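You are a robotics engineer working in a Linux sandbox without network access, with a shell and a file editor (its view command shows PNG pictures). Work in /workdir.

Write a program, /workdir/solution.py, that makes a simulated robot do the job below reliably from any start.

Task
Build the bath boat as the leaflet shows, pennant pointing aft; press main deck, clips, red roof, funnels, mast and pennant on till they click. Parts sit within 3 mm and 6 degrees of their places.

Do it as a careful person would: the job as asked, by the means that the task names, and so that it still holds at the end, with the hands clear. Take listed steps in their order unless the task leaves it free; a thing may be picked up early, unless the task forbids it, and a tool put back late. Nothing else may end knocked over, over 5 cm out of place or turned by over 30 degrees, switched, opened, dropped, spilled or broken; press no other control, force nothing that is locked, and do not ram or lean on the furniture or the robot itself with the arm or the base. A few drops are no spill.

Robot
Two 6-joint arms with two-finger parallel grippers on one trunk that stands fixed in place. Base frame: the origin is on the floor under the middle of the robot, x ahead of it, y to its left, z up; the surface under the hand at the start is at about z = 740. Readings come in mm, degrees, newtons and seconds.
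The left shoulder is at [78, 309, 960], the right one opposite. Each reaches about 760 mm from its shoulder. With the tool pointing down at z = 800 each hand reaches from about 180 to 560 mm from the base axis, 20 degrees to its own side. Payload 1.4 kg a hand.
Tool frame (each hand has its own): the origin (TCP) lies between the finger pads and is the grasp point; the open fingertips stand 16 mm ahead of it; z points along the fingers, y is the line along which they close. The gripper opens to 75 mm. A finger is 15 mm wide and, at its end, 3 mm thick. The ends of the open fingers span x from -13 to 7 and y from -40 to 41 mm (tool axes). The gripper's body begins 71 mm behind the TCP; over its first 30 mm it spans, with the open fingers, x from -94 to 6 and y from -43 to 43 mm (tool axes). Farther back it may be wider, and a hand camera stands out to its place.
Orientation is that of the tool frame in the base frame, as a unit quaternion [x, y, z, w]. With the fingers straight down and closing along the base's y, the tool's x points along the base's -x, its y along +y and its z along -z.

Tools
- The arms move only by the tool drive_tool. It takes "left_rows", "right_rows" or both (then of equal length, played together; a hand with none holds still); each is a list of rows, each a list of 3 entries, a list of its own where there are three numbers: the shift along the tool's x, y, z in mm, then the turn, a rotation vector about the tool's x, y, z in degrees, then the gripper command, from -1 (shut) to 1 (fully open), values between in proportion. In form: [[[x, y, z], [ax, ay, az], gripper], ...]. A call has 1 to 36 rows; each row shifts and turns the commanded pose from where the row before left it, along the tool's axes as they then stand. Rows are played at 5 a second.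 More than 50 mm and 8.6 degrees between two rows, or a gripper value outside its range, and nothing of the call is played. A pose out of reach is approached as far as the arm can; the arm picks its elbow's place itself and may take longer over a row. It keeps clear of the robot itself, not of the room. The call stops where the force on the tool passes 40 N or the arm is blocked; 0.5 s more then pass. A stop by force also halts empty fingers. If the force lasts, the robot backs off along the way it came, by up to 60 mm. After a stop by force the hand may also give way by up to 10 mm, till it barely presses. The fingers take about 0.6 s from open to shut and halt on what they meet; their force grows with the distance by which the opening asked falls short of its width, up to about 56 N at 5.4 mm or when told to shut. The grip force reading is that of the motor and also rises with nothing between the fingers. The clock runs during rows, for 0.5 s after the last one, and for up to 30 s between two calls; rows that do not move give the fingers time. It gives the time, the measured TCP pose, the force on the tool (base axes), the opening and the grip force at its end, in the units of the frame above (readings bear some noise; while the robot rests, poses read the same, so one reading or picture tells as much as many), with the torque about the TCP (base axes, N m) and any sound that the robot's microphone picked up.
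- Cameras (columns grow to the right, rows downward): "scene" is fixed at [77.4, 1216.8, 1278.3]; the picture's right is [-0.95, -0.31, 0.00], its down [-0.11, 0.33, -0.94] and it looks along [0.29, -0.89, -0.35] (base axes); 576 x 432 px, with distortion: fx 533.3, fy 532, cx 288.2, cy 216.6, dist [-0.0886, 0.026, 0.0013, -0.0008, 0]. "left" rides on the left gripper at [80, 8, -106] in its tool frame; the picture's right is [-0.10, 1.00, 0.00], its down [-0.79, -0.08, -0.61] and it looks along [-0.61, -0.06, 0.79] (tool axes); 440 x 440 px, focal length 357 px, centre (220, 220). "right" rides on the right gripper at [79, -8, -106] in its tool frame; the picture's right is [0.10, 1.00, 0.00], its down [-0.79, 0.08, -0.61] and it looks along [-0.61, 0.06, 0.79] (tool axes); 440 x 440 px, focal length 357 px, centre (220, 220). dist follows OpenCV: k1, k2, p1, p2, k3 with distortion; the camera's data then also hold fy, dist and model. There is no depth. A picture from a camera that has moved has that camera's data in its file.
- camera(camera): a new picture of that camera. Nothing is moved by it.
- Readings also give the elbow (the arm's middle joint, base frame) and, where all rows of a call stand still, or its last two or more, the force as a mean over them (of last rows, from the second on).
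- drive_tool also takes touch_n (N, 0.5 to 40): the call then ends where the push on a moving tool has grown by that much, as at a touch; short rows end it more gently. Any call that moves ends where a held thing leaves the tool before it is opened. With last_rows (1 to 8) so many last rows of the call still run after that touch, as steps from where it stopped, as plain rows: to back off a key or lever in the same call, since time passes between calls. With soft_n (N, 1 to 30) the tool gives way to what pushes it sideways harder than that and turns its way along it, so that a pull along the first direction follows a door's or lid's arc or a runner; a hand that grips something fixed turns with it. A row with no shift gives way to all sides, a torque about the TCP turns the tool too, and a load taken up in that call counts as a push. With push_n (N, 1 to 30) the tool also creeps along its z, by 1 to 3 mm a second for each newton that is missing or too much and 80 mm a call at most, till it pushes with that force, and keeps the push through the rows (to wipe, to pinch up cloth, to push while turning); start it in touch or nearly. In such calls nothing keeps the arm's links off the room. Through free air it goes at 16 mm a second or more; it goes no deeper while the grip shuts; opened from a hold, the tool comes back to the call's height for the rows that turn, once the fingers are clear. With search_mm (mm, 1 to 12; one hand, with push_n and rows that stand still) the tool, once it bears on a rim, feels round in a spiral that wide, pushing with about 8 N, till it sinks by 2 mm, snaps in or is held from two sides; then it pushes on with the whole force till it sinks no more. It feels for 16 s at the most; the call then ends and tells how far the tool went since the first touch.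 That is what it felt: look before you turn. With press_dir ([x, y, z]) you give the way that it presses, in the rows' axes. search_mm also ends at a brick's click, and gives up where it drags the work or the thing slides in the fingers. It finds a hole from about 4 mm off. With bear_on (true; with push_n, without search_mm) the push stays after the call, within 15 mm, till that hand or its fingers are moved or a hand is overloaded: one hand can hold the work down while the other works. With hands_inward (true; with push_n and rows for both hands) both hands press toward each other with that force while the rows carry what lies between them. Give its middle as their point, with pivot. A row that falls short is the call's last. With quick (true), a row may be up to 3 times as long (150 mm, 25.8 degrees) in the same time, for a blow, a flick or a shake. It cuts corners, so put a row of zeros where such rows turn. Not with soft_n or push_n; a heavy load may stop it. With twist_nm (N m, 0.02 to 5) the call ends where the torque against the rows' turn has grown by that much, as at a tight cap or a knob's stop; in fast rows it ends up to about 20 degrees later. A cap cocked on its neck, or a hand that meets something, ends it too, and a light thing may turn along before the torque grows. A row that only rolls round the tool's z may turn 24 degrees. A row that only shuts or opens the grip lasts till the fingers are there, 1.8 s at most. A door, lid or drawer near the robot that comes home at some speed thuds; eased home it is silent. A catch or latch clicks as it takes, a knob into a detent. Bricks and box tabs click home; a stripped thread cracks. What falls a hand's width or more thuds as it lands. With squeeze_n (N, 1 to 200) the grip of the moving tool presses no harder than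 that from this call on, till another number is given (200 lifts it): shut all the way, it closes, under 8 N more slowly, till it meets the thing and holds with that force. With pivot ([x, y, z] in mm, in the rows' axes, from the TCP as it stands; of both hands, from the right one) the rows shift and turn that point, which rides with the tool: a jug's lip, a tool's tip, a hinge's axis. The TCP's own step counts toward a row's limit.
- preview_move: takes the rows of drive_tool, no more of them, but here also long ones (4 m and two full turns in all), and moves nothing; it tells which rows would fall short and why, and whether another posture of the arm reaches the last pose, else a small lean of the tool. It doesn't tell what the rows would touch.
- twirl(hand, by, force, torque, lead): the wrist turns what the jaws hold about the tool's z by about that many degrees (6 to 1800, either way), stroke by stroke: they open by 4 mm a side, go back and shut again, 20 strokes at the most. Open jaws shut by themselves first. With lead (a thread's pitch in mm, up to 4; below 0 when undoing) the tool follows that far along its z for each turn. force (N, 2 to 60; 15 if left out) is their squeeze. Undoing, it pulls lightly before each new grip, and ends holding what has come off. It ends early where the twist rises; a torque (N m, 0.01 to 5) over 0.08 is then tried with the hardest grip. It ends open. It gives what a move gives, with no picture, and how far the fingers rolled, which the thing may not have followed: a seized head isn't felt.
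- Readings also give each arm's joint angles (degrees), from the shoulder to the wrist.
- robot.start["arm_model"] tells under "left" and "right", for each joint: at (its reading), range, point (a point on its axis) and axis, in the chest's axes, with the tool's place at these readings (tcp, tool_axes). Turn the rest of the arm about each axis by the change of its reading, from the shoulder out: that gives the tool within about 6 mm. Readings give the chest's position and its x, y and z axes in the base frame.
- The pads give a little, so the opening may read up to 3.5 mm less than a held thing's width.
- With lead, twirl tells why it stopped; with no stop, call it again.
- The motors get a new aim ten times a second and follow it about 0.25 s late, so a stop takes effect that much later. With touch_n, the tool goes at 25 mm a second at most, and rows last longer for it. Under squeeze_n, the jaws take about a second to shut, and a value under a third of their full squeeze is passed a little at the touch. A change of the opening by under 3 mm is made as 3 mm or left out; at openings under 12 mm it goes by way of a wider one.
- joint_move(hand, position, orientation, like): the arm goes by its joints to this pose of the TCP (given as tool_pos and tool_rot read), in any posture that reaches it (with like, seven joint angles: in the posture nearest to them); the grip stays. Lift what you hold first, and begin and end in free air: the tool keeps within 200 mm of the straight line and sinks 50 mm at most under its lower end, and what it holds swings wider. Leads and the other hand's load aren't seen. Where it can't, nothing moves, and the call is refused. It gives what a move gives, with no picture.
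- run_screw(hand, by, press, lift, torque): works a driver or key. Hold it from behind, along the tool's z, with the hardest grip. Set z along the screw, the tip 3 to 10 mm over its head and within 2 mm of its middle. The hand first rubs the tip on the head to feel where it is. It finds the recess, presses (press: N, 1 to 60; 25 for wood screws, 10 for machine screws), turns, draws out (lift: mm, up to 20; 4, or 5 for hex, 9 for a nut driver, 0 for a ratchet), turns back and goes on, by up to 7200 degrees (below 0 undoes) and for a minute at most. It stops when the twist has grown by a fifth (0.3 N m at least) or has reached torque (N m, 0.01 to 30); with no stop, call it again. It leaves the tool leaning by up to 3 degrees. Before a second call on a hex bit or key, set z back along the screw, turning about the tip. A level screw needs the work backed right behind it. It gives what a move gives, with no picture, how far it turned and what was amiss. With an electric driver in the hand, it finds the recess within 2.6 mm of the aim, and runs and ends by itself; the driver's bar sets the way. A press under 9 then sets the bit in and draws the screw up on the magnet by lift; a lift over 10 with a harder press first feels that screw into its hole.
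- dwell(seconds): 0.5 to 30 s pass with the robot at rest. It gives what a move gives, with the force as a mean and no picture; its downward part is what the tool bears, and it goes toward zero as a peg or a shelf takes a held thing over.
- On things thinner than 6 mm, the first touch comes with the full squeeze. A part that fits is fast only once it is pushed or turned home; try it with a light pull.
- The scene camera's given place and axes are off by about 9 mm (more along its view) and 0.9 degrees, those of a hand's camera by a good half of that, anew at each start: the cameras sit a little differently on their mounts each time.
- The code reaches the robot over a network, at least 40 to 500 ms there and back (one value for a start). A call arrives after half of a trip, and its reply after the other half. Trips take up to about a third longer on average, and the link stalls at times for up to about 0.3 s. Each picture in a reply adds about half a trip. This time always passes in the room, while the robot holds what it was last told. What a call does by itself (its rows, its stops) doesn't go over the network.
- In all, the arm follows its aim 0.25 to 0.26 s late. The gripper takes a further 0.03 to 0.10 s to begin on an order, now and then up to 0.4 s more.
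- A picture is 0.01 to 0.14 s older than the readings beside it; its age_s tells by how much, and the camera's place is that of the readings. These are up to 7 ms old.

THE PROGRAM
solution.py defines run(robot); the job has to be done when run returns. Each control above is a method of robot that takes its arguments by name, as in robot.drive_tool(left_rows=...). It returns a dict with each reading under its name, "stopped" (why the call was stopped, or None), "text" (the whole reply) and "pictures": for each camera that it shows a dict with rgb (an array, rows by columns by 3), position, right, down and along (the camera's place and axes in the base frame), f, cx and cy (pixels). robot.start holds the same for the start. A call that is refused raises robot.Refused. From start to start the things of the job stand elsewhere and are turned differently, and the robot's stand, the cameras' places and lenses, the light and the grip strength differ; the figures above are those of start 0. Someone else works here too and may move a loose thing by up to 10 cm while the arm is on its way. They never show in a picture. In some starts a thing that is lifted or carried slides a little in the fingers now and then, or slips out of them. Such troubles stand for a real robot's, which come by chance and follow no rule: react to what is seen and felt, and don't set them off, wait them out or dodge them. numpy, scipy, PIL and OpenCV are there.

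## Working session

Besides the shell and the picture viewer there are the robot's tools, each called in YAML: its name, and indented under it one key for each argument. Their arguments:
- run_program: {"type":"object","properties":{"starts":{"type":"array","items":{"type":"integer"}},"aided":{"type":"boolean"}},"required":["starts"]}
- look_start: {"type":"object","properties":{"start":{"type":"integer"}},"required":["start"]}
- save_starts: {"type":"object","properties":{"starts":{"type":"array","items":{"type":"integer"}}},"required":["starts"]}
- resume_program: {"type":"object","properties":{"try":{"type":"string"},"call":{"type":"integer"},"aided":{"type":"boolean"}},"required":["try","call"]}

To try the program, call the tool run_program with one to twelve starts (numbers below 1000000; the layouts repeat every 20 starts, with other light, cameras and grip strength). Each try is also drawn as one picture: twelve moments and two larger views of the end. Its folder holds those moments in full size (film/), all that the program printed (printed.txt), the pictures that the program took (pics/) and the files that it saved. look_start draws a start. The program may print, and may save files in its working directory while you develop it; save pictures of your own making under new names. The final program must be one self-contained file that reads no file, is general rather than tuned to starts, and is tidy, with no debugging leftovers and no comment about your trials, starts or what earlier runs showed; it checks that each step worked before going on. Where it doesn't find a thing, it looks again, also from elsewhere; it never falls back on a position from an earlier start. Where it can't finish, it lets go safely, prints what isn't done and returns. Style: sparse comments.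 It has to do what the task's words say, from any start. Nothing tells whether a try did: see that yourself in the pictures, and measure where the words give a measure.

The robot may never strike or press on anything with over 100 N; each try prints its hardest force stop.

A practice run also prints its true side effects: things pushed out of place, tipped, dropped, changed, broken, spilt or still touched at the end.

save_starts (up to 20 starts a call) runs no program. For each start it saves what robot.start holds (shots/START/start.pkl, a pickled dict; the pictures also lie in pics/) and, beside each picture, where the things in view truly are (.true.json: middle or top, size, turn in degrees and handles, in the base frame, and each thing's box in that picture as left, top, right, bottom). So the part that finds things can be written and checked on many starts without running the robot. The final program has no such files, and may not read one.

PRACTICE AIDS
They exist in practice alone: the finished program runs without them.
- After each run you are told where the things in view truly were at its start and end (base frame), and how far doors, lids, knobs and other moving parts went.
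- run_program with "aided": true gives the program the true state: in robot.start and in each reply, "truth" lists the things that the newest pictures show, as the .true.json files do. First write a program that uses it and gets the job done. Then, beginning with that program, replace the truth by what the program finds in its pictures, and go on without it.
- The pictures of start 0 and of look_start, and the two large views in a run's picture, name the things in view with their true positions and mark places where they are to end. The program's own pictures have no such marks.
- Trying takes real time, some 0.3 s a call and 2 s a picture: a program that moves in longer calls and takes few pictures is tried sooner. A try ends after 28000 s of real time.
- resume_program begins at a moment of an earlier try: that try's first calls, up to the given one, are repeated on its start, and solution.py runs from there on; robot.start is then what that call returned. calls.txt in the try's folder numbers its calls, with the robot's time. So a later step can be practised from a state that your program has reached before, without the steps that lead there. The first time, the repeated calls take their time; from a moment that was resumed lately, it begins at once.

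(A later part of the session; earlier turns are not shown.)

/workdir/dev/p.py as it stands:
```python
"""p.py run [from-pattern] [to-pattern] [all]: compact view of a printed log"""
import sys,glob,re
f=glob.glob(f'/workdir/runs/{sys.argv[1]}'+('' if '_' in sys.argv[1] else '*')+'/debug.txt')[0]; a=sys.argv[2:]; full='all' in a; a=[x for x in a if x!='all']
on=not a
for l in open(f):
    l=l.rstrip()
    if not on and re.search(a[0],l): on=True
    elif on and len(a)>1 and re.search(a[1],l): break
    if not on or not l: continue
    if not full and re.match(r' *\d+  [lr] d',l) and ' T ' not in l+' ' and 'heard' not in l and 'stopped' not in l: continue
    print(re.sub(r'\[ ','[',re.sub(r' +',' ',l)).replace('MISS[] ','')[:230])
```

```bash
cd /workdir; python3 dev/p.py 065_start19 "===== orange sailor" "===== green sailor" | cut -c1-220 | head -40; cat dev/v.py | head -30
```

```text
===== orange sailor call 665 t 1283.5
 grasp orange sailor 12 right yaw -31 pitch 0 -> -1 spin 0 at [0. 0. 9.] cost 3.4 thing [431. -247.9 744.7] -90.6 down [0. -0. -1.] 2.2s
 668 LOOK#186 r green:77 funne:91 blue:83 mast:95 orang:82 crown:87 crown:88 penna:93 0.4s
 670 LOOK#187 r green:82 blue:88 orang:83 crown:86 penna:89 crown:90 0.4s
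 673 LOOK#188 r blue:81 orang:89 crown:88 penna:92 green:82 0.4s
 677 LOOK#189 r orang:92 blue:87 green:79 crown:86 penna:95 crown:96 0.4s
 679 r d[-5.7 54.2 -0.1] e[0.2 0.5 0.2] F[0 0 0] o75.0 {'heard': 'thud'}
 dropped at [424.8 -194. 861.6] 2 10
!!!!! 679 Trouble: the orange sailor slipped (test)
===== orange sailor call 679 t 1305.0
 681 LOOK#190 r hull:70 deck:76 mast:96 penna:96 funne:92 orang:76 green:76 crown:90 crown:92 FOUND['orange sailor 12'] MOVED['orange sailor 12[5.1 31.8 1. ]'] 0.5s
 684 LOOK#191 l funne:91 green:78 orang:74 mast:95 crown:95 blue:80 crown:91 penna:87 0.4s
 687 LOOK#192 r hull:73 deck:75 funne:89 crown:69 green:71 orang:71 crown:91 0.7s
 689 LOOK#193 r blue:84 orang:69 funne:93 mast:94 crown:93 crown:93 0.4s
 VERDICT orange sailor 12 3 views 0.38 [429.8 -162.7 767.8] down [0. 0. -1.] z [0. -0. 1.] 6s
 grasp NONE orange sailor 12 [429.8 -162.6 745.7] [0. 0. -1.]
 grasp NONE orange sailor 12 [429.8 -162.6 745.7] [0. 0. -1.]
 grasp NONE orange sailor 12 [429.8 -162.6 745.7] [0. 0. -1.]
 grasp NONE orange sailor 12 [429.8 -162.6 745.7] [0. 0. -1.]
 grasp NONE orange sailor 12 [429.8 -162.6 745.7] [0. 0. -1.]
 grasp NONE orange sailor 12 [429.8 -162.6 745.7] [0. 0. -1.]
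 grasp NONE orange sailor 12 [429.8 -162.6 745.7] [0. 0. -1.]
 691 LOOK#194 r hull:80 deck:60 orang:69 green:71 funne:89 penna:90 crown:90 crown:91 0.6s
!!!!! 691 Trouble: there is no way to grip the orange sailor
===== orange sailor call 691 t 1363.5
 grasp NONE orange sailor 12 [429.4 -162.9 746.1] [-0. -0. -1.]
 grasp NONE orange sailor 12 [429.4 -162.9 746.1] [-0. -0. -1.]
 grasp NONE orange sailor 12 [429.4 -162.9 746.1] [-0. -0. -1.]
 grasp NONE orange sailor 12 [429.4 -162.9 746.1] [-0. -0. -1.]
 grasp NONE orange sailor 12 [429.4 -162.9 746.1] [-0. -0. -1.]
 grasp NONE orange sailor 12 [429.4 -162.9 746.1] [-0. -0. -1.]
 grasp NONE orange sailor 12 [429.4 -162.9 746.1] [-0. -0. -1.]
 693 LOOK#195 r hull:70 deck:68 orang:71 crown:77 crown:90 0.7s
!!!!! 693 Trouble: there is no way to grip the orange sailor
===== orange sailor call 693 t 1396.4
 696 LOOK#196 l funne:92 green:76 orang:77 mast:95 crown:95 blue:79 crown:89 penna:86 0.4s
 699 LOOK#197 r hull:75 deck:78 funne:87 crown:67 orang:72 crown:90 0.7s
 701 LOOK#198 r blue:84 funne:93 orang:72 mast:95 crown:92 crown:91 0.4s
 VERDICT orange sailor 12 3 views 0.37 [429.7 -162.7 767.9] down [0. 0. -1.] z [0. -0. 1.] 6s
 grasp NONE orange sailor 12 [429.6 -162.6 745.8] [0. 0. -1.]
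"""v.py run looks... [s=size] [c=cols] [z=x,y,half] [raw] : montage of logged looks"""
import sys; sys.path.insert(0,'/workdir/src'); sys.path.insert(0,'/workdir/dev')
import pickle,glob
from dbg import *
o=dict(x.split('=') if '=' in x else (x,1) for x in sys.argv[2:] if not x[0].isdigit()); ids=[]
for x in sys.argv[2:]:
    if x[0].isdigit(): ids+=list(range(int(x.split('-')[0]),int(x.split('-')[-1])+1))
L=load_log(sys.argv[1]); ims=[]
crop=tuple(map(int,o['z'].split(','))) if 'z' in o else None
for i in ids:
    l=L[i]; rgb=cv2.imdecode(l['rgb'],1); scene={}
    if 'C' in l and 'raw' not in o: scene={'gripper':(gripper_shape(l['opening']),inv(l['mount'])),**{k:(SHAPES[kind],inv(l['C'])@T) for k,(kind,T) in l['things'].items()}}
    size=int(o.get('s',380)); im=draw_scene(scene,rgb,max(1,round(size/(2*crop[2] if crop else 440))),l.get('seen',()),l.get('missed',()),crop)
    im=cv2.resize(im,(size,size),interpolation=cv2.INTER_AREA); cv2.putText(im,str(i),(4,18),0,.6,(255,255,0),2); ims.append(im)
montage(ims,int(o.get('c',4)),'/tmp/m.png')
```

```bash
cd /workdir; export OMP_NUM_THREADS=1; python3 dev/v.py 065_start19 189-195 raw s=330
```

```text
(no output)
```

View /tmp/m.png

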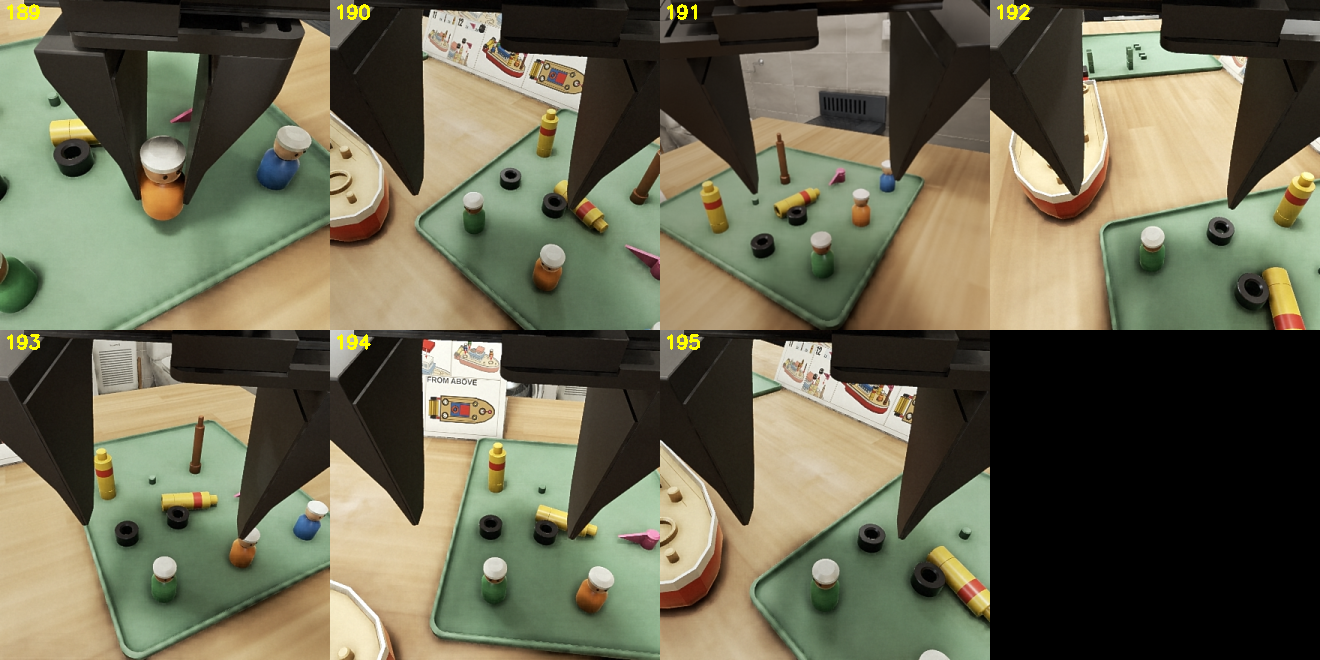

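```bash
cd /workdir; sed -n 308,390p src/world.py; cat dev/dbg.py | head -70
```

```text
    def showing(self, things):
        """Those of the things that lie in the picture, the largest first."""
        def size(thing):
            T = self.from_base() @ thing.pose
            uv = np.clip(project(apply(T, thing.shape.V)), 0, SIDE)
            return np.ptp(uv, axis=0).prod() * (apply(T, thing.shape.centre)[2] > 20 - 0.5 * thing.shape.radius)

        return sorted((thing for thing in things if size(thing) > 400), key=size, reverse=True)

    def follow_boat(self, suspects):
        world, hull = self.world, self.world.hull
        riders = [t for t in world.boat() if t.placed and t not in suspects and t.kind != 'wheel']
        world.doubt(hull, (0.3, 0.3, 0, 0, 0, 0.2))
        T, _, S = world.relative(hull, self.hand)
        jolt, prior = spread(hull.pose, JOLT), inv(self.hand.mount) @ T
        here = self.fit([hull, *riders], prior, S, self.scene())
        if here.merit < 0.65:
            here = max(here, self.fit([hull, *riders], prior, S + jolt, self.scene()), key=lambda fit: fit.merit)
        if here.merit < 0.65 and (here.points > 100 or not hull.trust):
            guess, there = self.relocate([hull, *riders])
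            if there.score > max(FIRST_FIT, 1.2 * here.score) and there.points > max(100, here.points / 2):
                if self.adopt(hull, guess, there, LOOSE, riders):
                    return
        self.follow(hull, [jolt], self.showing(riders))

    def follow_all(self, suspects=()):
        """Fit all known things: first the load, then the boat as a whole, then the rest."""
        world, hull, grip = self.world, self.world.hull, self.hand.pose @ at(*FINGERTIP)
        for thing in world.things:
            if thing.parent is self.hand:
                world.doubt(thing, np.multiply(SLIP, 0.08), grip)
                if thing.kind == 'pennant':  # its round collar can roll between the fingers
                    world.doubt(thing, (0, 0, 0, 0, 0, 3), thing.pose)
                self.follow(thing, [spread(thing.pose, np.multiply(SLIP, k), grip) for k in (1, 2.5)])
        if hull.parent and (self.showing([hull]) or not hull.trust):
            self.follow_boat(suspects)
        for thing in self.showing(world.known()):
            if thing.parent is TABLE_TOP and thing is not hull:
                world.doubt(thing, (0.15, 0.15, 0, 0, 0, 12 / thing.shape.radius))
            elif not (thing.rests_on(hull) and hull in self.seen and world.boat()[1:]):
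                continue
            if thing.kind == 'wheel':
                world.doubt(thing, (0, 0, 0, 0, 6, 0), thing.pose)
            suspect = thing in suspects and thing is not hull
            self.follow(thing, [spread(thing.pose, np.multiply(ASKEW, k)) for k in (1, 2) if suspect])

    def rate(self):
        """Trust a thing as far as it fits; one that is missed twice is forgotten."""
        for thing in self.world.known():
            if thing in self and not self.grazes(self.seen[thing]):
                score = self.seen[thing].score
                thing.trust = max((thing.trust + score) / 2, thing.trust - 0.04) if thing.trust else score
            elif thing in self.missed and thing.parent is TABLE_TOP:
                if not thing.trust and thing is not self.world.hull:
                    thing.parent = None
                thing.trust = 0.0

    def relocate(self, group):
        """Look for the boat, with all that is on it, round its last place: a guess, and the fit from it."""
        C, hull, scene = self.from_base(), group[0], self.scene()
        points = np.vstack([apply(thing.pose, thing.shape.skin[::9]) for thing in group])
        X = apply(C, points)
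        depth, _, colour, _ = cast(project(X), {thing.key: scene[thing.key] for thing in group})
        use = (np.abs(depth - X[:, 2]) < 2) & (colour != COLOURS.index('tan'))
        local, colour = apply(inv(hull.pose), points[use]), colour[use]
        hidden = [item for key, item in scene.items() if key not in [thing.key for thing in group]]
        like = self.picture.like - self.picture.like.mean((1, 2), keepdims=True) - 0.3
        like *= 1 - np.max([silhouette(*item) for item in hidden], 0)
        options = []
        for dx, dy, turn in product(range(-120, 121, 8), range(-120, 121, 8), (-8, 0, 8)):
            T = pose(p=(dx, dy, 0)) @ hull.pose @ at(yaw=turn)
            uv = project(apply(C @ T, local))
            inside = in_frame(uv)
            x, y = uv[inside].astype(int).T
            options.append((like[colour[inside], y, x].sum(), T))
        guesses = []
        for score, T in sorted(options, key=lambda option: -option[0])[:60]:
            if score > 0 and len(guesses) < 3 and all(norm((T - other)[:3, 3]) > 20 for other in guesses):
                guesses.append(T)
        fits = [(T, self.fit(group, C @ T, spread(T, (6, 6, 1.5, 0.7, 0.7, 4)), scene)) for T in guesses]
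        return max(fits, key=lambda option: option[1].score, default=(None, Fit(None)))

from job import *
def campose(pic):
    R = np.c_[pic['right'], pic['down'], pic['along']]
    return pose(Rotation.from_matrix(R).as_matrix(), pic['position'])
def draw_scene(scene, rgb, sc=2, seen=(), missed=(), crop=None):
    im = cv2.resize(rgb, None, fx=sc, fy=sc, interpolation=cv2.INTER_CUBIC)
    for k, (sh, T) in scene.items():
        if k == 'gripper' and sc < 2: continue
        s = visible_edges(k, scene, np.zeros(3), 1.5/sc, 1.0)
        q = np.clip(np.round((project(apply(T, s['P']))+.5)*sc-.5).astype(int), 0, 440*sc-1)
        dark = COLOURS[sh.colours[0]] in ('finger','red','pink','black','brown','blue','orange')
        im[q[:,1], q[:,0]] = (255,0,0) if k in missed and not dark else (255,255,0) if k in missed else ((0,255,255) if dark else (255,0,255)) if k in seen else (128,128,255)
    im = im[::-1, ::-1]
    if crop: x,y,h = crop; x=int(np.clip(x,h,440-h)); y=int(np.clip(y,h,440-h)); im = im[(y-h)*sc:(y+h)*sc, (x-h)*sc:(x+h)*sc]
    return np.ascontiguousarray(im)
def draw(v, rgb, sc=2, crop=None):
    return draw_scene(v.scene(), rgb, sc, [t.key for t in v.seen], [t.key for t in v.missed], crop)
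def montage(ims, cols, out, size=None):
    if size: ims = [cv2.resize(np.ascontiguousarray(i), (size,size), interpolation=cv2.INTER_AREA if i.shape[0]>size else cv2.INTER_LINEAR) for i in ims]
    h = max(i.shape[0] for i in ims); w = max(i.shape[1] for i in ims)
    W = np.zeros((h*((len(ims)+cols-1)//cols), w*min(cols,len(ims)), 3), np.uint8)
    for k, i in enumerate(ims): W[k//cols*h:k//cols*h+i.shape[0], k%cols*w:k%cols*w+i.shape[1]] = i
    cv2.imwrite(out, W[..., ::-1])

import pickle,glob,zlib,sys,types
def load_log(run):
    f=open(glob.glob(f'/workdir/runs/{run}*/log.pkl' if '_' not in run else f'/workdir/runs/{run}/log.pkl')[0],'rb'); L=[]
    try:
        while True:
            x=pickle.load(f); L+=x if isinstance(x,list) else [x]
    except (EOFError,pickle.UnpicklingError): return L
import world as _w
import job as _w
sys.modules["solmod"]=_w
Thing.__setstate__=lambda s,d: s.__dict__.update(d,shape=SHAPES[d['kind']])
def world_before(l): return pickle.loads(zlib.decompress(l['before']))

Thing.laid_up = np.zeros(3)
```

```bash
cd /workdir; export OMP_NUM_THREADS=1; for x in "065_start10 starboard crown" "065_start18 starboard crown" "065_start13 roof" "065_start14 port clip"; do set -- $x; r=$1; shift; python3 dev/p.py $r "===== $*" "zzz" | grep -B4 -m2 VERDICT | cut -c1-150; done
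```

```text
 883 LOOK#250 r hull:86 roof:72 wheel:77 funne:69 mast:75 penna:66 funne:68 orang:72 blue:54 crown:64 clip:82 crown:68 FOUND['crown 20'] MOVED['crown 
 886 LOOK#251 l hull:79 deck:57 roof:79 funne:74 penna:86 funne:68 crown:80 mast:85 orang:81 crown:57 0.8s
 889 LOOK#252 r hull:74 deck:47 sun:45 mast:81 roof:71 wheel:77 funne:63 penna:54 funne:68 orang:72 crown:72 crown:66 blue:50 green:59 2.4s
 891 LOOK#253 r hull:88 deck:63 roof:71 wheel:87 penna:81 mast:73 funne:71 funne:55 orang:82 crown:75 crown:66 MOVED['crown 20[5.4 -4.3 -6.5]'] 1.3s
 VERDICT crown 20 3 views 0.34 [393.8 -43.6 785.3] down [-0.4 -0.1 -0.9] z [-0.1 -0.4 0.9] 12s
--
===== starboard crown call 895 t 1649.7
 898 LOOK#256 l hull:93 deck:57 roof:62 funne:70 penna:85 crown:75 mast:82 funne:68 orang:82 crown:55 0.7s
 901 LOOK#257 r hull:73 deck:48 sun:50 mast:82 roof:70 wheel:81 funne:68 penna:61 funne:69 orang:78 crown:73 crown:67 blue:51 green:52 2.2s
 903 LOOK#258 r hull:91 deck:65 roof:68 wheel:90 penna:83 funne:70 mast:73 funne:60 crown:80 orang:80 crown:69 1.2s
 VERDICT crown 20 3 views 0.40 [393. -44.4 785.5] down [0.2 0.1 -1. ] z [0. -0.2 1. ] 11s
2466 LOOK#640 r hull:79 deck:66 sun:57 wheel:82 roof:80 wheel:76 funne:86 mast:76 funne:84 orang:85 crown:87 penna:81 green:87 crown:47 FOUND['crown 2
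2468 LOOK#641 r hull:86 deck:73 sun:47 cabin:68 roof:77 wheel:88 wheel:87 funne:78 crown:84 funne:75 blue:82 life:39 crown:38 orang:81 green:76 penna:
2472 LOOK#643+ l hull:85 deck:61 sun:55 cabin:74 roof:82 wheel:94 mast:86 funne:72 wheel:87 blue:62 green:61 orang:75 funne:71 crown:85 penna:85 clip:
2474 LOOK#644 l hull:93 deck:58 sun:81 roof:71 wheel:92 funne:77 funne:72 crown:72 mast:91 orang:65 penna:64 0.9s
 VERDICT crown 20 3 views 0.09 [357.8 24.5 829.8] down [1. -0. -0.1] z [0.1 1. 0.1] 13s
--
2479 LOOK#646 r hull:82 deck:74 sun:63 wheel:49 roof:80 funne:74 mast:85 funne:86 orang:85 crown:89 penna:83 crown:67 FOUND['crown 20'] 7.3s
2482 LOOK#647 l crown:48 MOVED['crown 20[6.8 -8. -9.3]'] 0.3s
2485 LOOK#648 r crown:49 penna:77 MOVED['crown 20[2.7 5.6 -5.4]'] 0.3s
2487 LOOK#649 r crown:58 0.3s
 VERDICT crown 20 3 views 0.28 [600.4 -99.3 744.1] down [0. -0. -1.] z [-0. -0. 1.] 12s
 475 LOOK#133 r roof:82 funne:87 funne:84 crown:77 FOUND['roof 11'] MOVED['roof 11[33.4 9.8 2.8]'] 0.4s
 478 LOOK#134 l roof:87 funne:94 crown:91 funne:92 mast:94 crown:93 0.3s
 481 LOOK#135 r roof:80 funne:84 funne:87 crown:89 MOVED['roof 11[1.4 7.6 -4.2]'] 0.4s
 483 LOOK#136 r roof:87 mast:95 funne:92 funne:93 crown:89 crown:97 0.3s
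 VERDICT roof 11 3 views 0.64 [610.2 -128.4 750.7] down [-0.1 -0.1 1. ] z [0. 0.1 -1. ] 14s
--
===== roof call 487 t 892.4
 490 LOOK#139 l roof:81 funne:93 crown:91 funne:94 mast:95 crown:94 0.3s
 493 LOOK#140 r roof:90 funne:84 funne:86 crown:89 0.3s
 495 LOOK#141 r roof:85 mast:95 funne:91 funne:93 crown:90 crown:97 0.3s
 VERDICT roof 11 3 views 0.64 [608.7 -128. 753. ] down [0.1 0.1 1. ] z [0. 0.1 -1. ] 15s
 182 LOOK#57 l hull:83 deck:67 wheel:87 clip:46 clip:80 FOUND['clip 5'] MOVED['clip 5[-1.5 30.9 0. ]'] 9.8s
 185 LOOK#58 r hull:67 wheel:74 cabin:87 clip:42 clip:75 MOVED['clip 5[-1.5 -12.7 2.2]'] 0.5s
 188 LOOK#59 l clip:50 clip:81 0.4s
 190 LOOK#60 l hull:93 deck:72 wheel:73 clip:61 MOVED['clip 5[13.3 -0.3 -0.1]'] 0.5s
 VERDICT clip 5 3 views 0.33 [407.4 269.7 753. ] down [0.6 0. -0.8] z [-0. 0.6 0.8] 67s
--
===== port clip call 195 t 346.4
 199 LOOK#65+ r cabin:88 clip:40 clip:77 0.8s
 202 LOOK#66 l cabin:92 clip:45 clip:71 0.3s
 204 LOOK#67 l hull:86 deck:72 wheel:82 clip:49 0.4s
 VERDICT clip 5 3 views 0.34 [404.5 269.4 756.1] down [1. -0. 0.] z [0.4 -0.9 -0. ] 64sException ignored on flushing sys.stdout:
BrokenPipeError: [Errno 32] Broken pipe
Traceback (most recent call last):
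  File "/workdir/dev/p.py", line 11, in <module>
    print(re.sub(r'\[ ','[',re.sub(r' +',' ',l)).replace('MISS[] ','')[:230])
    ~~~~~^^^^^^^^^^^^^^^^^^^^^^^^^^^^^^^^^^^^^^^^^^^^^^^^^^^^^^^^^^^^^^^^^^^^
BrokenPipeError: [Errno 32] Broken pipe
Traceback (most recent call last):
  File "/workdir/dev/p.py", line 11, in <module>
    print(re.sub(r'\[ ','[',re.sub(r' +',' ',l)).replace('MISS[] ','')[:230])
    ~~~~~^^^^^^^^^^^^^^^^^^^^^^^^^^^^^^^^^^^^^^^^^^^^^^^^^^^^^^^^^^^^^^^^^^^^
BrokenPipeError: [Errno 32] Broken pipe
```

```bash
cd /workdir; export OMP_NUM_THREADS=1; cat dev/vv.py | head -24; python3 dev/vv.py "065_start10:251,252,253:crown 20" "065_start18:646,648,649:crown 20" "065_start13:134,135,136:roof 11" "065_start14:57,59,60:clip 5" raw
```

```text
"""vv.py run:look[:thingkey] ... [s=] [c=] [h=half]: crops round a thing, from several runs"""
import sys; sys.path.insert(0,'/workdir/src'); sys.path.insert(0,'/workdir/dev')
from dbg import *
o=dict(x.split('=') if '=' in x else (x,1) for x in sys.argv[1:] if ':' not in x); ims=[]; size=int(o.get('s',300)); h=int(o.get('h',80))
for a in [x for x in sys.argv[1:] if ':' in x]:
    run,ids,key=a.split(':'); L=load_log(run)
    for i in map(int,ids.split(',')):
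        l=L[i]; rgb=cv2.imdecode(l['rgb'],1)
        scene={'gripper':(gripper_shape(l['opening']),inv(l['mount'])),**{k:(SHAPES[kind],inv(l['C'])@T) for k,(kind,T) in l['things'].items()}}
        uv=project(apply(scene[key][1],scene[key][0].centre)) if key in scene else np.array([220,110])
        x,y=np.clip(439-uv,h,440-h).astype(int)
        im=draw_scene({} if 'raw' in o else scene,rgb,max(1,round(size/2/h)),l.get('seen',()),l.get('missed',()),(x,y,h))
        im=cv2.resize(im,(size,size),interpolation=cv2.INTER_AREA); cv2.putText(im,run[-2:]+'#'+str(i),(4,18),0,.6,(255,255,0),2); ims.append(im)
montage(ims,int(o.get('c',4)),'/tmp/m.png')
```

View /tmp/m.png

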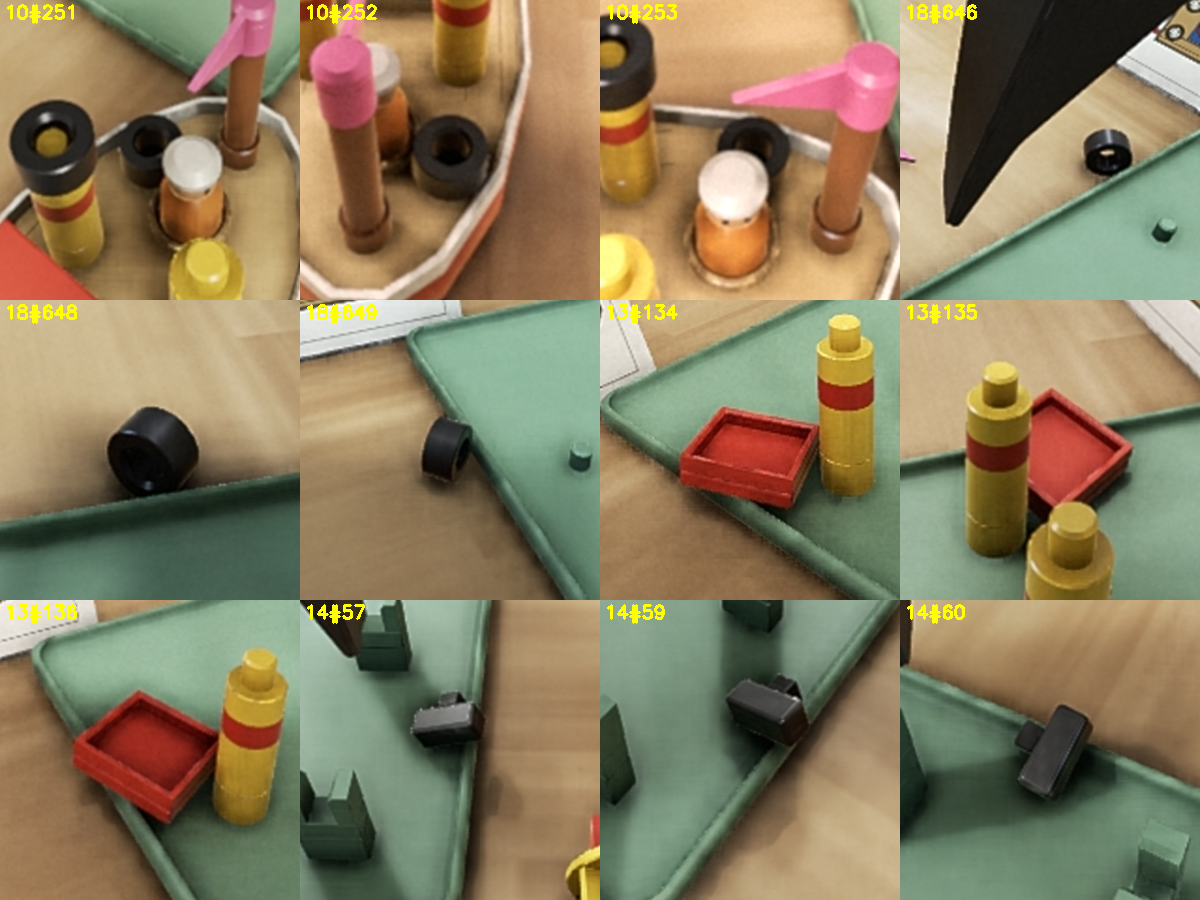

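```bash
cd /workdir; export OMP_NUM_THREADS=1; cat dev/tg.py; cat dev/tf.py; python3 dev/p.py 065_start13 "===== roof" "===== orange" | grep -E "LOOK|Trouble|grasp" | cut -c1-150 | uniq | tail -22; python3 dev/p.py 065_start18 "===== starboard crown" zzz | sed -n 20,62p | cut -c1-170
```

```text
"""tg.py run look key : grasp planning for a fallen part from the world before a look"""
import sys; sys.path.insert(0,'/workdir/src'); sys.path.insert(0,'/workdir/dev')
from dbg import *
import time
L=load_log(sys.argv[1]); W=world_before(L[int(sys.argv[2])]); t=[t for t in W.things if t.key==sys.argv[3]][0]
hands=list(W.hands.values()); print(t.pose[:3,3],-t.pose[2,:3],yaw_of(t.pose))
spots=free_spots(W,t); t0=time.time()
G=list(grasps_to_turn(spots,hands,t)); print(len(G),'grasps',time.time()-t0)
H=list(turning_holds(t)); print(len(H),'holds; reach',[sum(posture(h.side,t.pose@hold)[2]>8 for hold,_,_ in H) for h in hands])
body=apply(t.pose,t.shape.skin[::3]); floor=floor_under(t.shape,t.pose); obs=W.obstacles([t])
for hold,w,aw in H:
    for h in hands:
        T=t.pose@hold
        if posture(h.side,T)[2]>8: print(h.side,T[:3,2].round(2),T[:3,1].round(2),'self %.1f others %.1f low %.1f'%(clearance(h,T,body,w+14,w+3,floor),clearance(h,T,obs,w+14,w-3,floor),lowest(h,T,w+14)-floor),aw)
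g=cheapest(W,t,G); print(g and (g.cost,g.goal[:3,3],-g.goal[2,:3]))
"""tf.py run key x y first last : landings of a fallen part in the looks that show a spot"""
import sys; sys.path.insert(0,'/workdir/src'); sys.path.insert(0,'/workdir/dev')
from dbg import *
np.set_printoptions(precision=1,suppress=True)
run,key=sys.argv[1:3]; spot=np.r_[float(sys.argv[3]),float(sys.argv[4]),752]; L=load_log(run)
for i in range(int(sys.argv[5]),int(sys.argv[6])+1):
    l=L[i]
    if 'C' not in l: continue
    X=apply(inv(l['C']),spot); uv=project(X)
    if X[2]<0 or not in_frame(uv,15): continue
    W=world_before(l); h=W.hands[l['side']]; t=[t for t in W.things if t.key==key][0]
    v=View(W,h,cv2.imdecode(l['rgb'],1)); t.parent=None; v.follow_all(); scene=v.scene([t]); hid=cast(uv[None],scene)[0][0]<X[2]
    if hid: continue
    was=t.fallen; t.fallen=True; ws=v.landings(t,scene)[:2]
    print(i,l['side'][0],uv.round(),int(X[2]),'fallen',was,*['| ev %.2f sc %.2f like %.2f n%d sh %.2f %s z%s conv %d'%(w.evidence,w.fit.score,v.likeness(t,w.fit.T,scene),w.fit.points,v.share(t,w.fit.T,scene),apply(w.pose,t.shape.centre).round(),w.pose[:3,2],v.convinces(t,w.fit,scene)) for w in ws])
 567 LOOK#161 r roof:89 mast:97 crown:92 crown:88 0.3s
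 grasp NONE roof 11 [609.2 -129. 758. ] [-0.1 0.1 1. ]
 569 LOOK#162 r roof:83 0.2s
!!!!! 569 Trouble: there is no way to grip the roof
 grasp NONE roof 11 [608.7 -127.7 758.5] [-0.1 0.1 1. ]
 571 LOOK#163 r roof:89 0.3s
!!!!! 571 Trouble: there is no way to grip the roof
 574 LOOK#164 l roof:83 crown:91 mast:95 crown:93 0.3s
 577 LOOK#165 r roof:87 crown:90 funne:91 funne:87 0.4s
 579 LOOK#166 r roof:88 mast:96 crown:93 crown:99 0.3s
 grasp NONE roof 11 [608.6 -129. 759. ] [-0.1 0.1 1. ]
 581 LOOK#167 r roof:85 0.3s
!!!!! 581 Trouble: there is no way to grip the roof
 grasp NONE roof 11 [608.7 -127.9 759.2] [-0.1 0.1 1. ]
 583 LOOK#168 r roof:88 0.2s
!!!!! 583 Trouble: there is no way to grip the roof
 586 LOOK#169 l roof:83 crown:91 mast:96 crown:93 0.3s
 589 LOOK#170 r roof:88 crown:89 funne:92 funne:91 0.4s
 591 LOOK#171 r roof:85 mast:95 crown:91 crown:96 0.3s
 grasp NONE roof 11 [607.9 -128.3 759.9] [0.1 -0.1 1. ]
 593 LOOK#172 r roof:84 0.2s
!!!!! 593 Trouble: there is no way to grip the roof
 VERDICT crown 20 3 views 0.28 [600.4 -99.3 744.1] down [0. -0. -1.] z [-0. -0. 1.] 12s
 grasp NONE crown 20 [600.4 -99.1 737.4] [0. -0. -1.]
 grasp NONE crown 20 [600.4 -99.1 737.4] [0. -0. -1.]
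 grasp NONE crown 20 [600.4 -99.1 737.4] [0. -0. -1.]
 grasp NONE crown 20 [600.4 -99.1 737.4] [0. -0. -1.]
 grasp NONE crown 20 [600.4 -99.1 737.4] [0. -0. -1.]
 grasp NONE crown 20 [600.4 -99.1 737.4] [0. -0. -1.]
2489 LOOK#650 r crown:47 0.3s
!!!!! 2489 Trouble: there is no way to grip the crown
===== starboard crown call 2489 t 6005.3
 grasp NONE crown 20 [601.4 -96.9 737.7] [0. -0. -1.]
 grasp NONE crown 20 [601.4 -96.9 737.7] [0. -0. -1.]
 grasp NONE crown 20 [601.4 -96.9 737.7] [0. -0. -1.]
 grasp NONE crown 20 [601.4 -96.9 737.7] [0. -0. -1.]
 grasp NONE crown 20 [601.4 -96.9 737.7] [0. -0. -1.]
 grasp NONE crown 20 [601.4 -96.9 737.7] [0. -0. -1.]
2491 LOOK#651 r crown:64 0.3s
!!!!! 2491 Trouble: there is no way to grip the crown
===== starboard crown call 2491 t 6019.5
2493 LOOK#652 r crown:51 penna:83 0.3s
2495 LOOK#653 r crown:62 MOVED['crown 20[7.6 -6.4 -6.2]'] 0.3s
2497 LOOK#654 r crown:53 0.3s
 VERDICT crown 20 3 views 0.31 [598.8 -96. 748.2] down [-0.1 -0.1 -1. ] z [-0.1 0.1 1. ] 12s
 grasp crown 20 right yaw -31 pitch 38 -> 29 spin 0 at [0. 0. 3.] cost 7.7 thing [599.5 -96.7 741.6] -92.1 down [-0.1 -0.1 -1. ] 0.9s
2499 LOOK#655 r crown:39 0.4s
2501 LOOK#656 r crown:43 0.3s
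2504 LOOK#657 r crown:40 0.4s
!!!!! 2507 Trouble: the right hand is held up
===== starboard crown call 2507 t 6063.6
 grasp crown 20 right yaw -1 pitch 30 -> 24 spin 0 at [0. 0. 3.] cost 6.3 thing [601.4 -98.2 742. ] -91.9 down [-0.1 -0.1 -1. ] 0.8s
2510 LOOK#658 r crown:40 0.3s
2513 LOOK#660+ r crown:38 0.7s
2517 LOOK#662+ r crown:38 0.7s
2522 r d[0. 0.6 -0.4] e F[-3 -2 1] o38.4 T
!!!!! 2523 Trouble: the fingers missed the crown
===== starboard crown call 2523 t 6090.6
2526 LOOK#663 r crown:48 penna:84 MOVED['crown 20[3. 9.5 -3.5]'] 0.3s
2528 LOOK#664 r crown:54 MOVED['crown 20[8.9 -6.9 -8.3]'] 0.3s
2530 LOOK#665 r crown:44 MOVED['crown 20[-13.3 -7.5 13.6]'] 0.3s
 VERDICT crown 20 3 views 0.56 [599.1 -98.1 751.1] down [1. -0. 0.] z [-0. 1. -0.] 11s
 grasp NONE crown 20 [599.1 -104.8 751.1] [1. -0. 0.]
2532 LOOK#666 r crown:85 0.3s
!!!!! 2532 Trouble: there is no way to grip the crown
```

```bash
cd /workdir; cat src/geo.py src/kin.py; grep -n "class Shape" -A62 src/vis.py
```

```text
from collections import namedtuple
from contextlib import suppress
from copy import copy
from functools import cached_property
from itertools import product

import cv2
import numpy as np
from scipy.spatial import ConvexHull, cKDTree
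from scipy.spatial.transform import Rotation


def rot(axis, degrees):
    return Rotation.from_euler(axis, degrees, degrees=True).as_matrix()


def pose(R=None, p=(0, 0, 0)):
    T = np.eye(4)
    T[:3, 3] = p
    if R is not None:
        T[:3, :3] = R
    return T


def at(x=0.0, y=0.0, z=0.0, yaw=0.0):
    return pose(rot('z', yaw), (x, y, z))


def inv(T):
    return pose(T[:3, :3].T, -T[:3, :3].T @ T[:3, 3])


def apply(T, points):
    return np.asarray(points, float) @ T[:3, :3].T + T[:3, 3]


def twist(v):
    """Pose from a shift (mm) and a rotation vector (degrees)."""
    return pose(Rotation.from_rotvec(v[3:], degrees=True).as_matrix(), v[:3])


def untwist(T):
    return np.r_[T[:3, 3], Rotation.from_matrix(T[:3, :3]).as_rotvec(degrees=True)]


def yaw_of(T):
    return np.degrees(np.arctan2(T[1, 0] - T[0, 1], T[0, 0] + T[1, 1]))


def tilt_of(T):
    return np.degrees(np.arccos(np.clip(T[2, 2], -1, 1)))


def wrap(angle, period=360.0):
    return (angle + period / 2) % period - period / 2


def norm(v):
    return np.linalg.norm(v, axis=-1)


def unit(v):
    return v / np.maximum(norm(v), 1e-9)[..., None]


def loft(rings, colours, closed=False, bevel=0.0, place=None):
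    """Solid through anticlockwise rings, listed from below; closed joins the last ring to the first."""
    n, m = len(rings[0]), len(rings)
    colours = [colours] * m if isinstance(colours, str) else colours
    faces = [([k * n + i, k * n + (i + 1) % n, (k + 1) % m * n + (i + 1) % n, (k + 1) % m * n + i], colours[k])
             for k in range(m if closed else m - 1) for i in range(n)]
    if not closed:
        faces += [(list(range(n))[::-1], colours[0]), (list(range((m - 1) * n, m * n)), colours[-1])]
    points = np.vstack(rings)
    return points if place is None else apply(place, points), faces, bevel


def level(outline, z):
    return np.c_[outline, np.full(len(outline), z)]


def rectangle(length, width, x=0.0, y=0.0):
    return np.array([[-1, -1], [1, -1], [1, 1], [-1, 1]]) * [length / 2, width / 2] + [x, y]


def box(length, width, z0, z1, colour, x=0.0, y=0.0, **more):
    return loft([level(rectangle(length, width, x, y), z) for z in (z0, z1)], colour, **more)


def hood(length, width, height, wall, depth, colour, **more):
    """A box with a recess in its underside."""
    inner, outer = rectangle(length - 2 * wall, width - 2 * wall), rectangle(length, width)
    return loft([level(inner, depth), level(inner, 0), level(outer, 0), level(outer, height)], colour, **more)


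def lathe(profile, colours, x=0.0, y=0.0, sides=24, **more):
    a = np.arange(sides) * 2 * np.pi / sides
    circle = np.c_[np.cos(a), np.sin(a)] / np.cos(np.pi / sides) ** 0.67
    return loft([level(circle * r + [x, y], z) for r, z in profile], colours, **more)


def adjoint(T):
    R = T[:3, :3]
    return np.block([[R, np.radians(np.cross(T[:3, 3], R.T).T)], [np.zeros((3, 3)), R]])
from parts import *

UP = np.array([0.0, 0.0, 1.0])
DOWN = np.diag([-1.0, 1.0, -1.0])
BASES = {'left': np.array([60.0, 300.0, 960.0]), 'right': np.array([60.0, -300.0, 960.0])}
UPPER_ARM, FOREARM = 264.0, 252.3
JOINT_STIFFNESS = np.array([6.0, 7.0, 5.5, 0.2, 0.2, 0.17])  # N m per degree


def posture(side, T):
    """Axes of the six joints, points on them, and the least margin to a limit (degrees or mm)."""
    base = BASES[side]
    x, _, z = T[:3, :3].T
    wrist = apply(T, [-44, 0, -166.5])
    out = unit((wrist - base) * [1, 1, 0])
    across = np.array([-out[1], out[0], 0])
    link = unit(z - across * (across @ z))
    knuckle, shoulder = wrist - 73.8 * link, base + 20 * out
    span = norm(knuckle - shoulder)
    rise = np.arctan2(knuckle[2] - shoulder[2], (knuckle - shoulder) @ out)
    rise += np.arccos(np.clip((UPPER_ARM ** 2 + span ** 2 - FOREARM ** 2) / (2 * UPPER_ARM * span), -1, 1))
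    elbow = shoulder + UPPER_ARM * (np.cos(rise) * out + np.sin(rise) * UP)
    fore = unit(knuckle - elbow)
    sway = (link @ out) * -UP + link[2] * out
    pitch = np.degrees(np.arctan2(fore @ -sway, fore @ link))
    roll = np.degrees(np.arctan2(np.cross(sway, x) @ z, sway @ x))
    off_body = (apply(T, [[80, 0, -106], [0, 0, 0]])[:, ::2] - [[192, 878], [230, 870]]).max(1).min()
    off_other_arm = norm(T[:2, 3] - base[:2] * [1, -1]) - 290
    margin = min(UPPER_ARM + FOREARM - span, span - 200, 88 - abs(pitch - 13.75), 118 - abs(roll),
                 70 - abs(np.degrees(np.arcsin(across @ z))), off_body, off_other_arm)
    axes = np.array([UP, across, across, across, sway, z])
    return axes, np.array([base, shoulder, elbow, knuckle, wrist, wrist]), margin


def sways(side, T):
    """Whether the arm is stretched so far that it swings on for a second after a move."""
    points = posture(side, T)[1]
    return norm(points[3] - points[1]) > 460


def bent(T, axes, points, degrees):
    turns = Rotation.from_rotvec(axes * degrees[:, None], degrees=True).as_matrix()
    for R, point in zip(turns[::-1], points[::-1]):
        T = pose(R, point - R @ point) @ T
    return T


def give(side, T, point, force=-UP):
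    """Degrees by which the joints yield when the hand exerts a force at a point."""
    axes, points, _ = posture(side, T)
    return np.cross(axes, point - points) @ force / 1000 / JOINT_STIFFNESS


def straining(side, T, point, force, share=0.7, sideways=np.zeros(3)):
    """The aim at which a hand that is held at T pushes down at a point; the wrist is given a share of its part."""
    axes, points, _ = posture(side, T)
    down = force * give(side, T, point) * np.repeat([1, share], 3)
    return bent(T, axes, points, down + give(side, T, point, sideways))
26:class Shape:
27-    """Triangles and edges of a union of solids."""
28-
29-    def __init__(self, *solids):
30-        points, tris, edges = [], [], []
31-        for V, faces, bevel in solids:
32-            base, sides = sum(map(len, points)), {}
33-            points.append(V)
34-            for face, colour in faces:
35-                normal = unit(np.cross(V[face], np.roll(V[face], -1, 0)).sum(0))
36-                tris += [(base + np.array([face[0], a, b]), normal, COLOURS.index(colour))
37-                         for a, b in zip(face[1:], face[2:])]
38-                for a, b in zip(face, face[1:] + face[:1]):
39-                    sides[a, b] = normal, colour
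40-            edges += [(base + a, base + b, *sides[a, b], *sides[b, a], bevel) for a, b in sides if a < b]
41-        self.V = np.vstack(points)
42-        self.tris, self.normals, self.colours = map(np.array, zip(*tris))
43-        self.a, self.b, self.n1, c1, self.n2, c2, self.bevel = map(np.array, zip(*edges))
44-        self.crease = ((self.n1 * self.n2).sum(1) < 0.82) | (c1 != c2)
45-        self.centre = (self.V.min(0) + self.V.max(0)) / 2
46-        self.radius = norm(self.V - self.centre).max()
47-
48-    @cached_property
49-    def skin(self):
50-        """Points spread over the surface, about 3 mm apart."""
51-        points = []
52-        for a, b, c in self.V[self.tris]:
53-            n = int(max(norm(b - a), norm(c - a)) / 2) + 2
54-            u, v = np.meshgrid(np.linspace(0, 1, n), np.linspace(0, 1, n))
55-            points.append(a + np.c_[u[u + v < 1.001], v[u + v < 1.001]] @ [b - a, c - a])
56-        points = np.vstack([self.V] + points)
57-        return points[np.unique(np.round(points / 2.5), axis=0, return_index=True)[1]]
58-
59-    @cached_property
60-    def facets(self):
61-        """Normals of the convex hull, each divided by its facet's distance from the centre of mass."""
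62-        planes = ConvexHull(self.V).equations
63-        return planes[:, :3] / -(planes @ np.r_[self.skin.mean(0), 1])[:, None]
64-
65-    def falls_on(self, down):
66-        """The side on which the shape comes to rest when it is let go with a direction downward."""
67-        for _ in range(4):
68-            down = self.facets[(self.facets @ down).argmax()]
69-        return unit(down)
70-
71-    def laid(self, R, spot):
72-        """The pose, turned by R, with the middle over a spot and the lowest point at its height."""
73-        return pose(R, spot - np.r_[R[:2] @ self.centre, (self.V @ R[2]).min()])
74-
75-
76-def project(X):
77-    return X[..., :2] / np.maximum(X[..., 2:], 1.0) * FOCAL + MIDDLE
78-
79-
80-def rays(uv):
81-    return np.concatenate([(uv - MIDDLE) / FOCAL, np.ones_like(uv[..., :1])], -1)
82-
83-
84-def in_frame(uv, border=4):
85-    return ((uv >= border) & (uv <= SIDE - 1 - border)).all(-1)
86-
87-
88-def cast(uv, scene):
```

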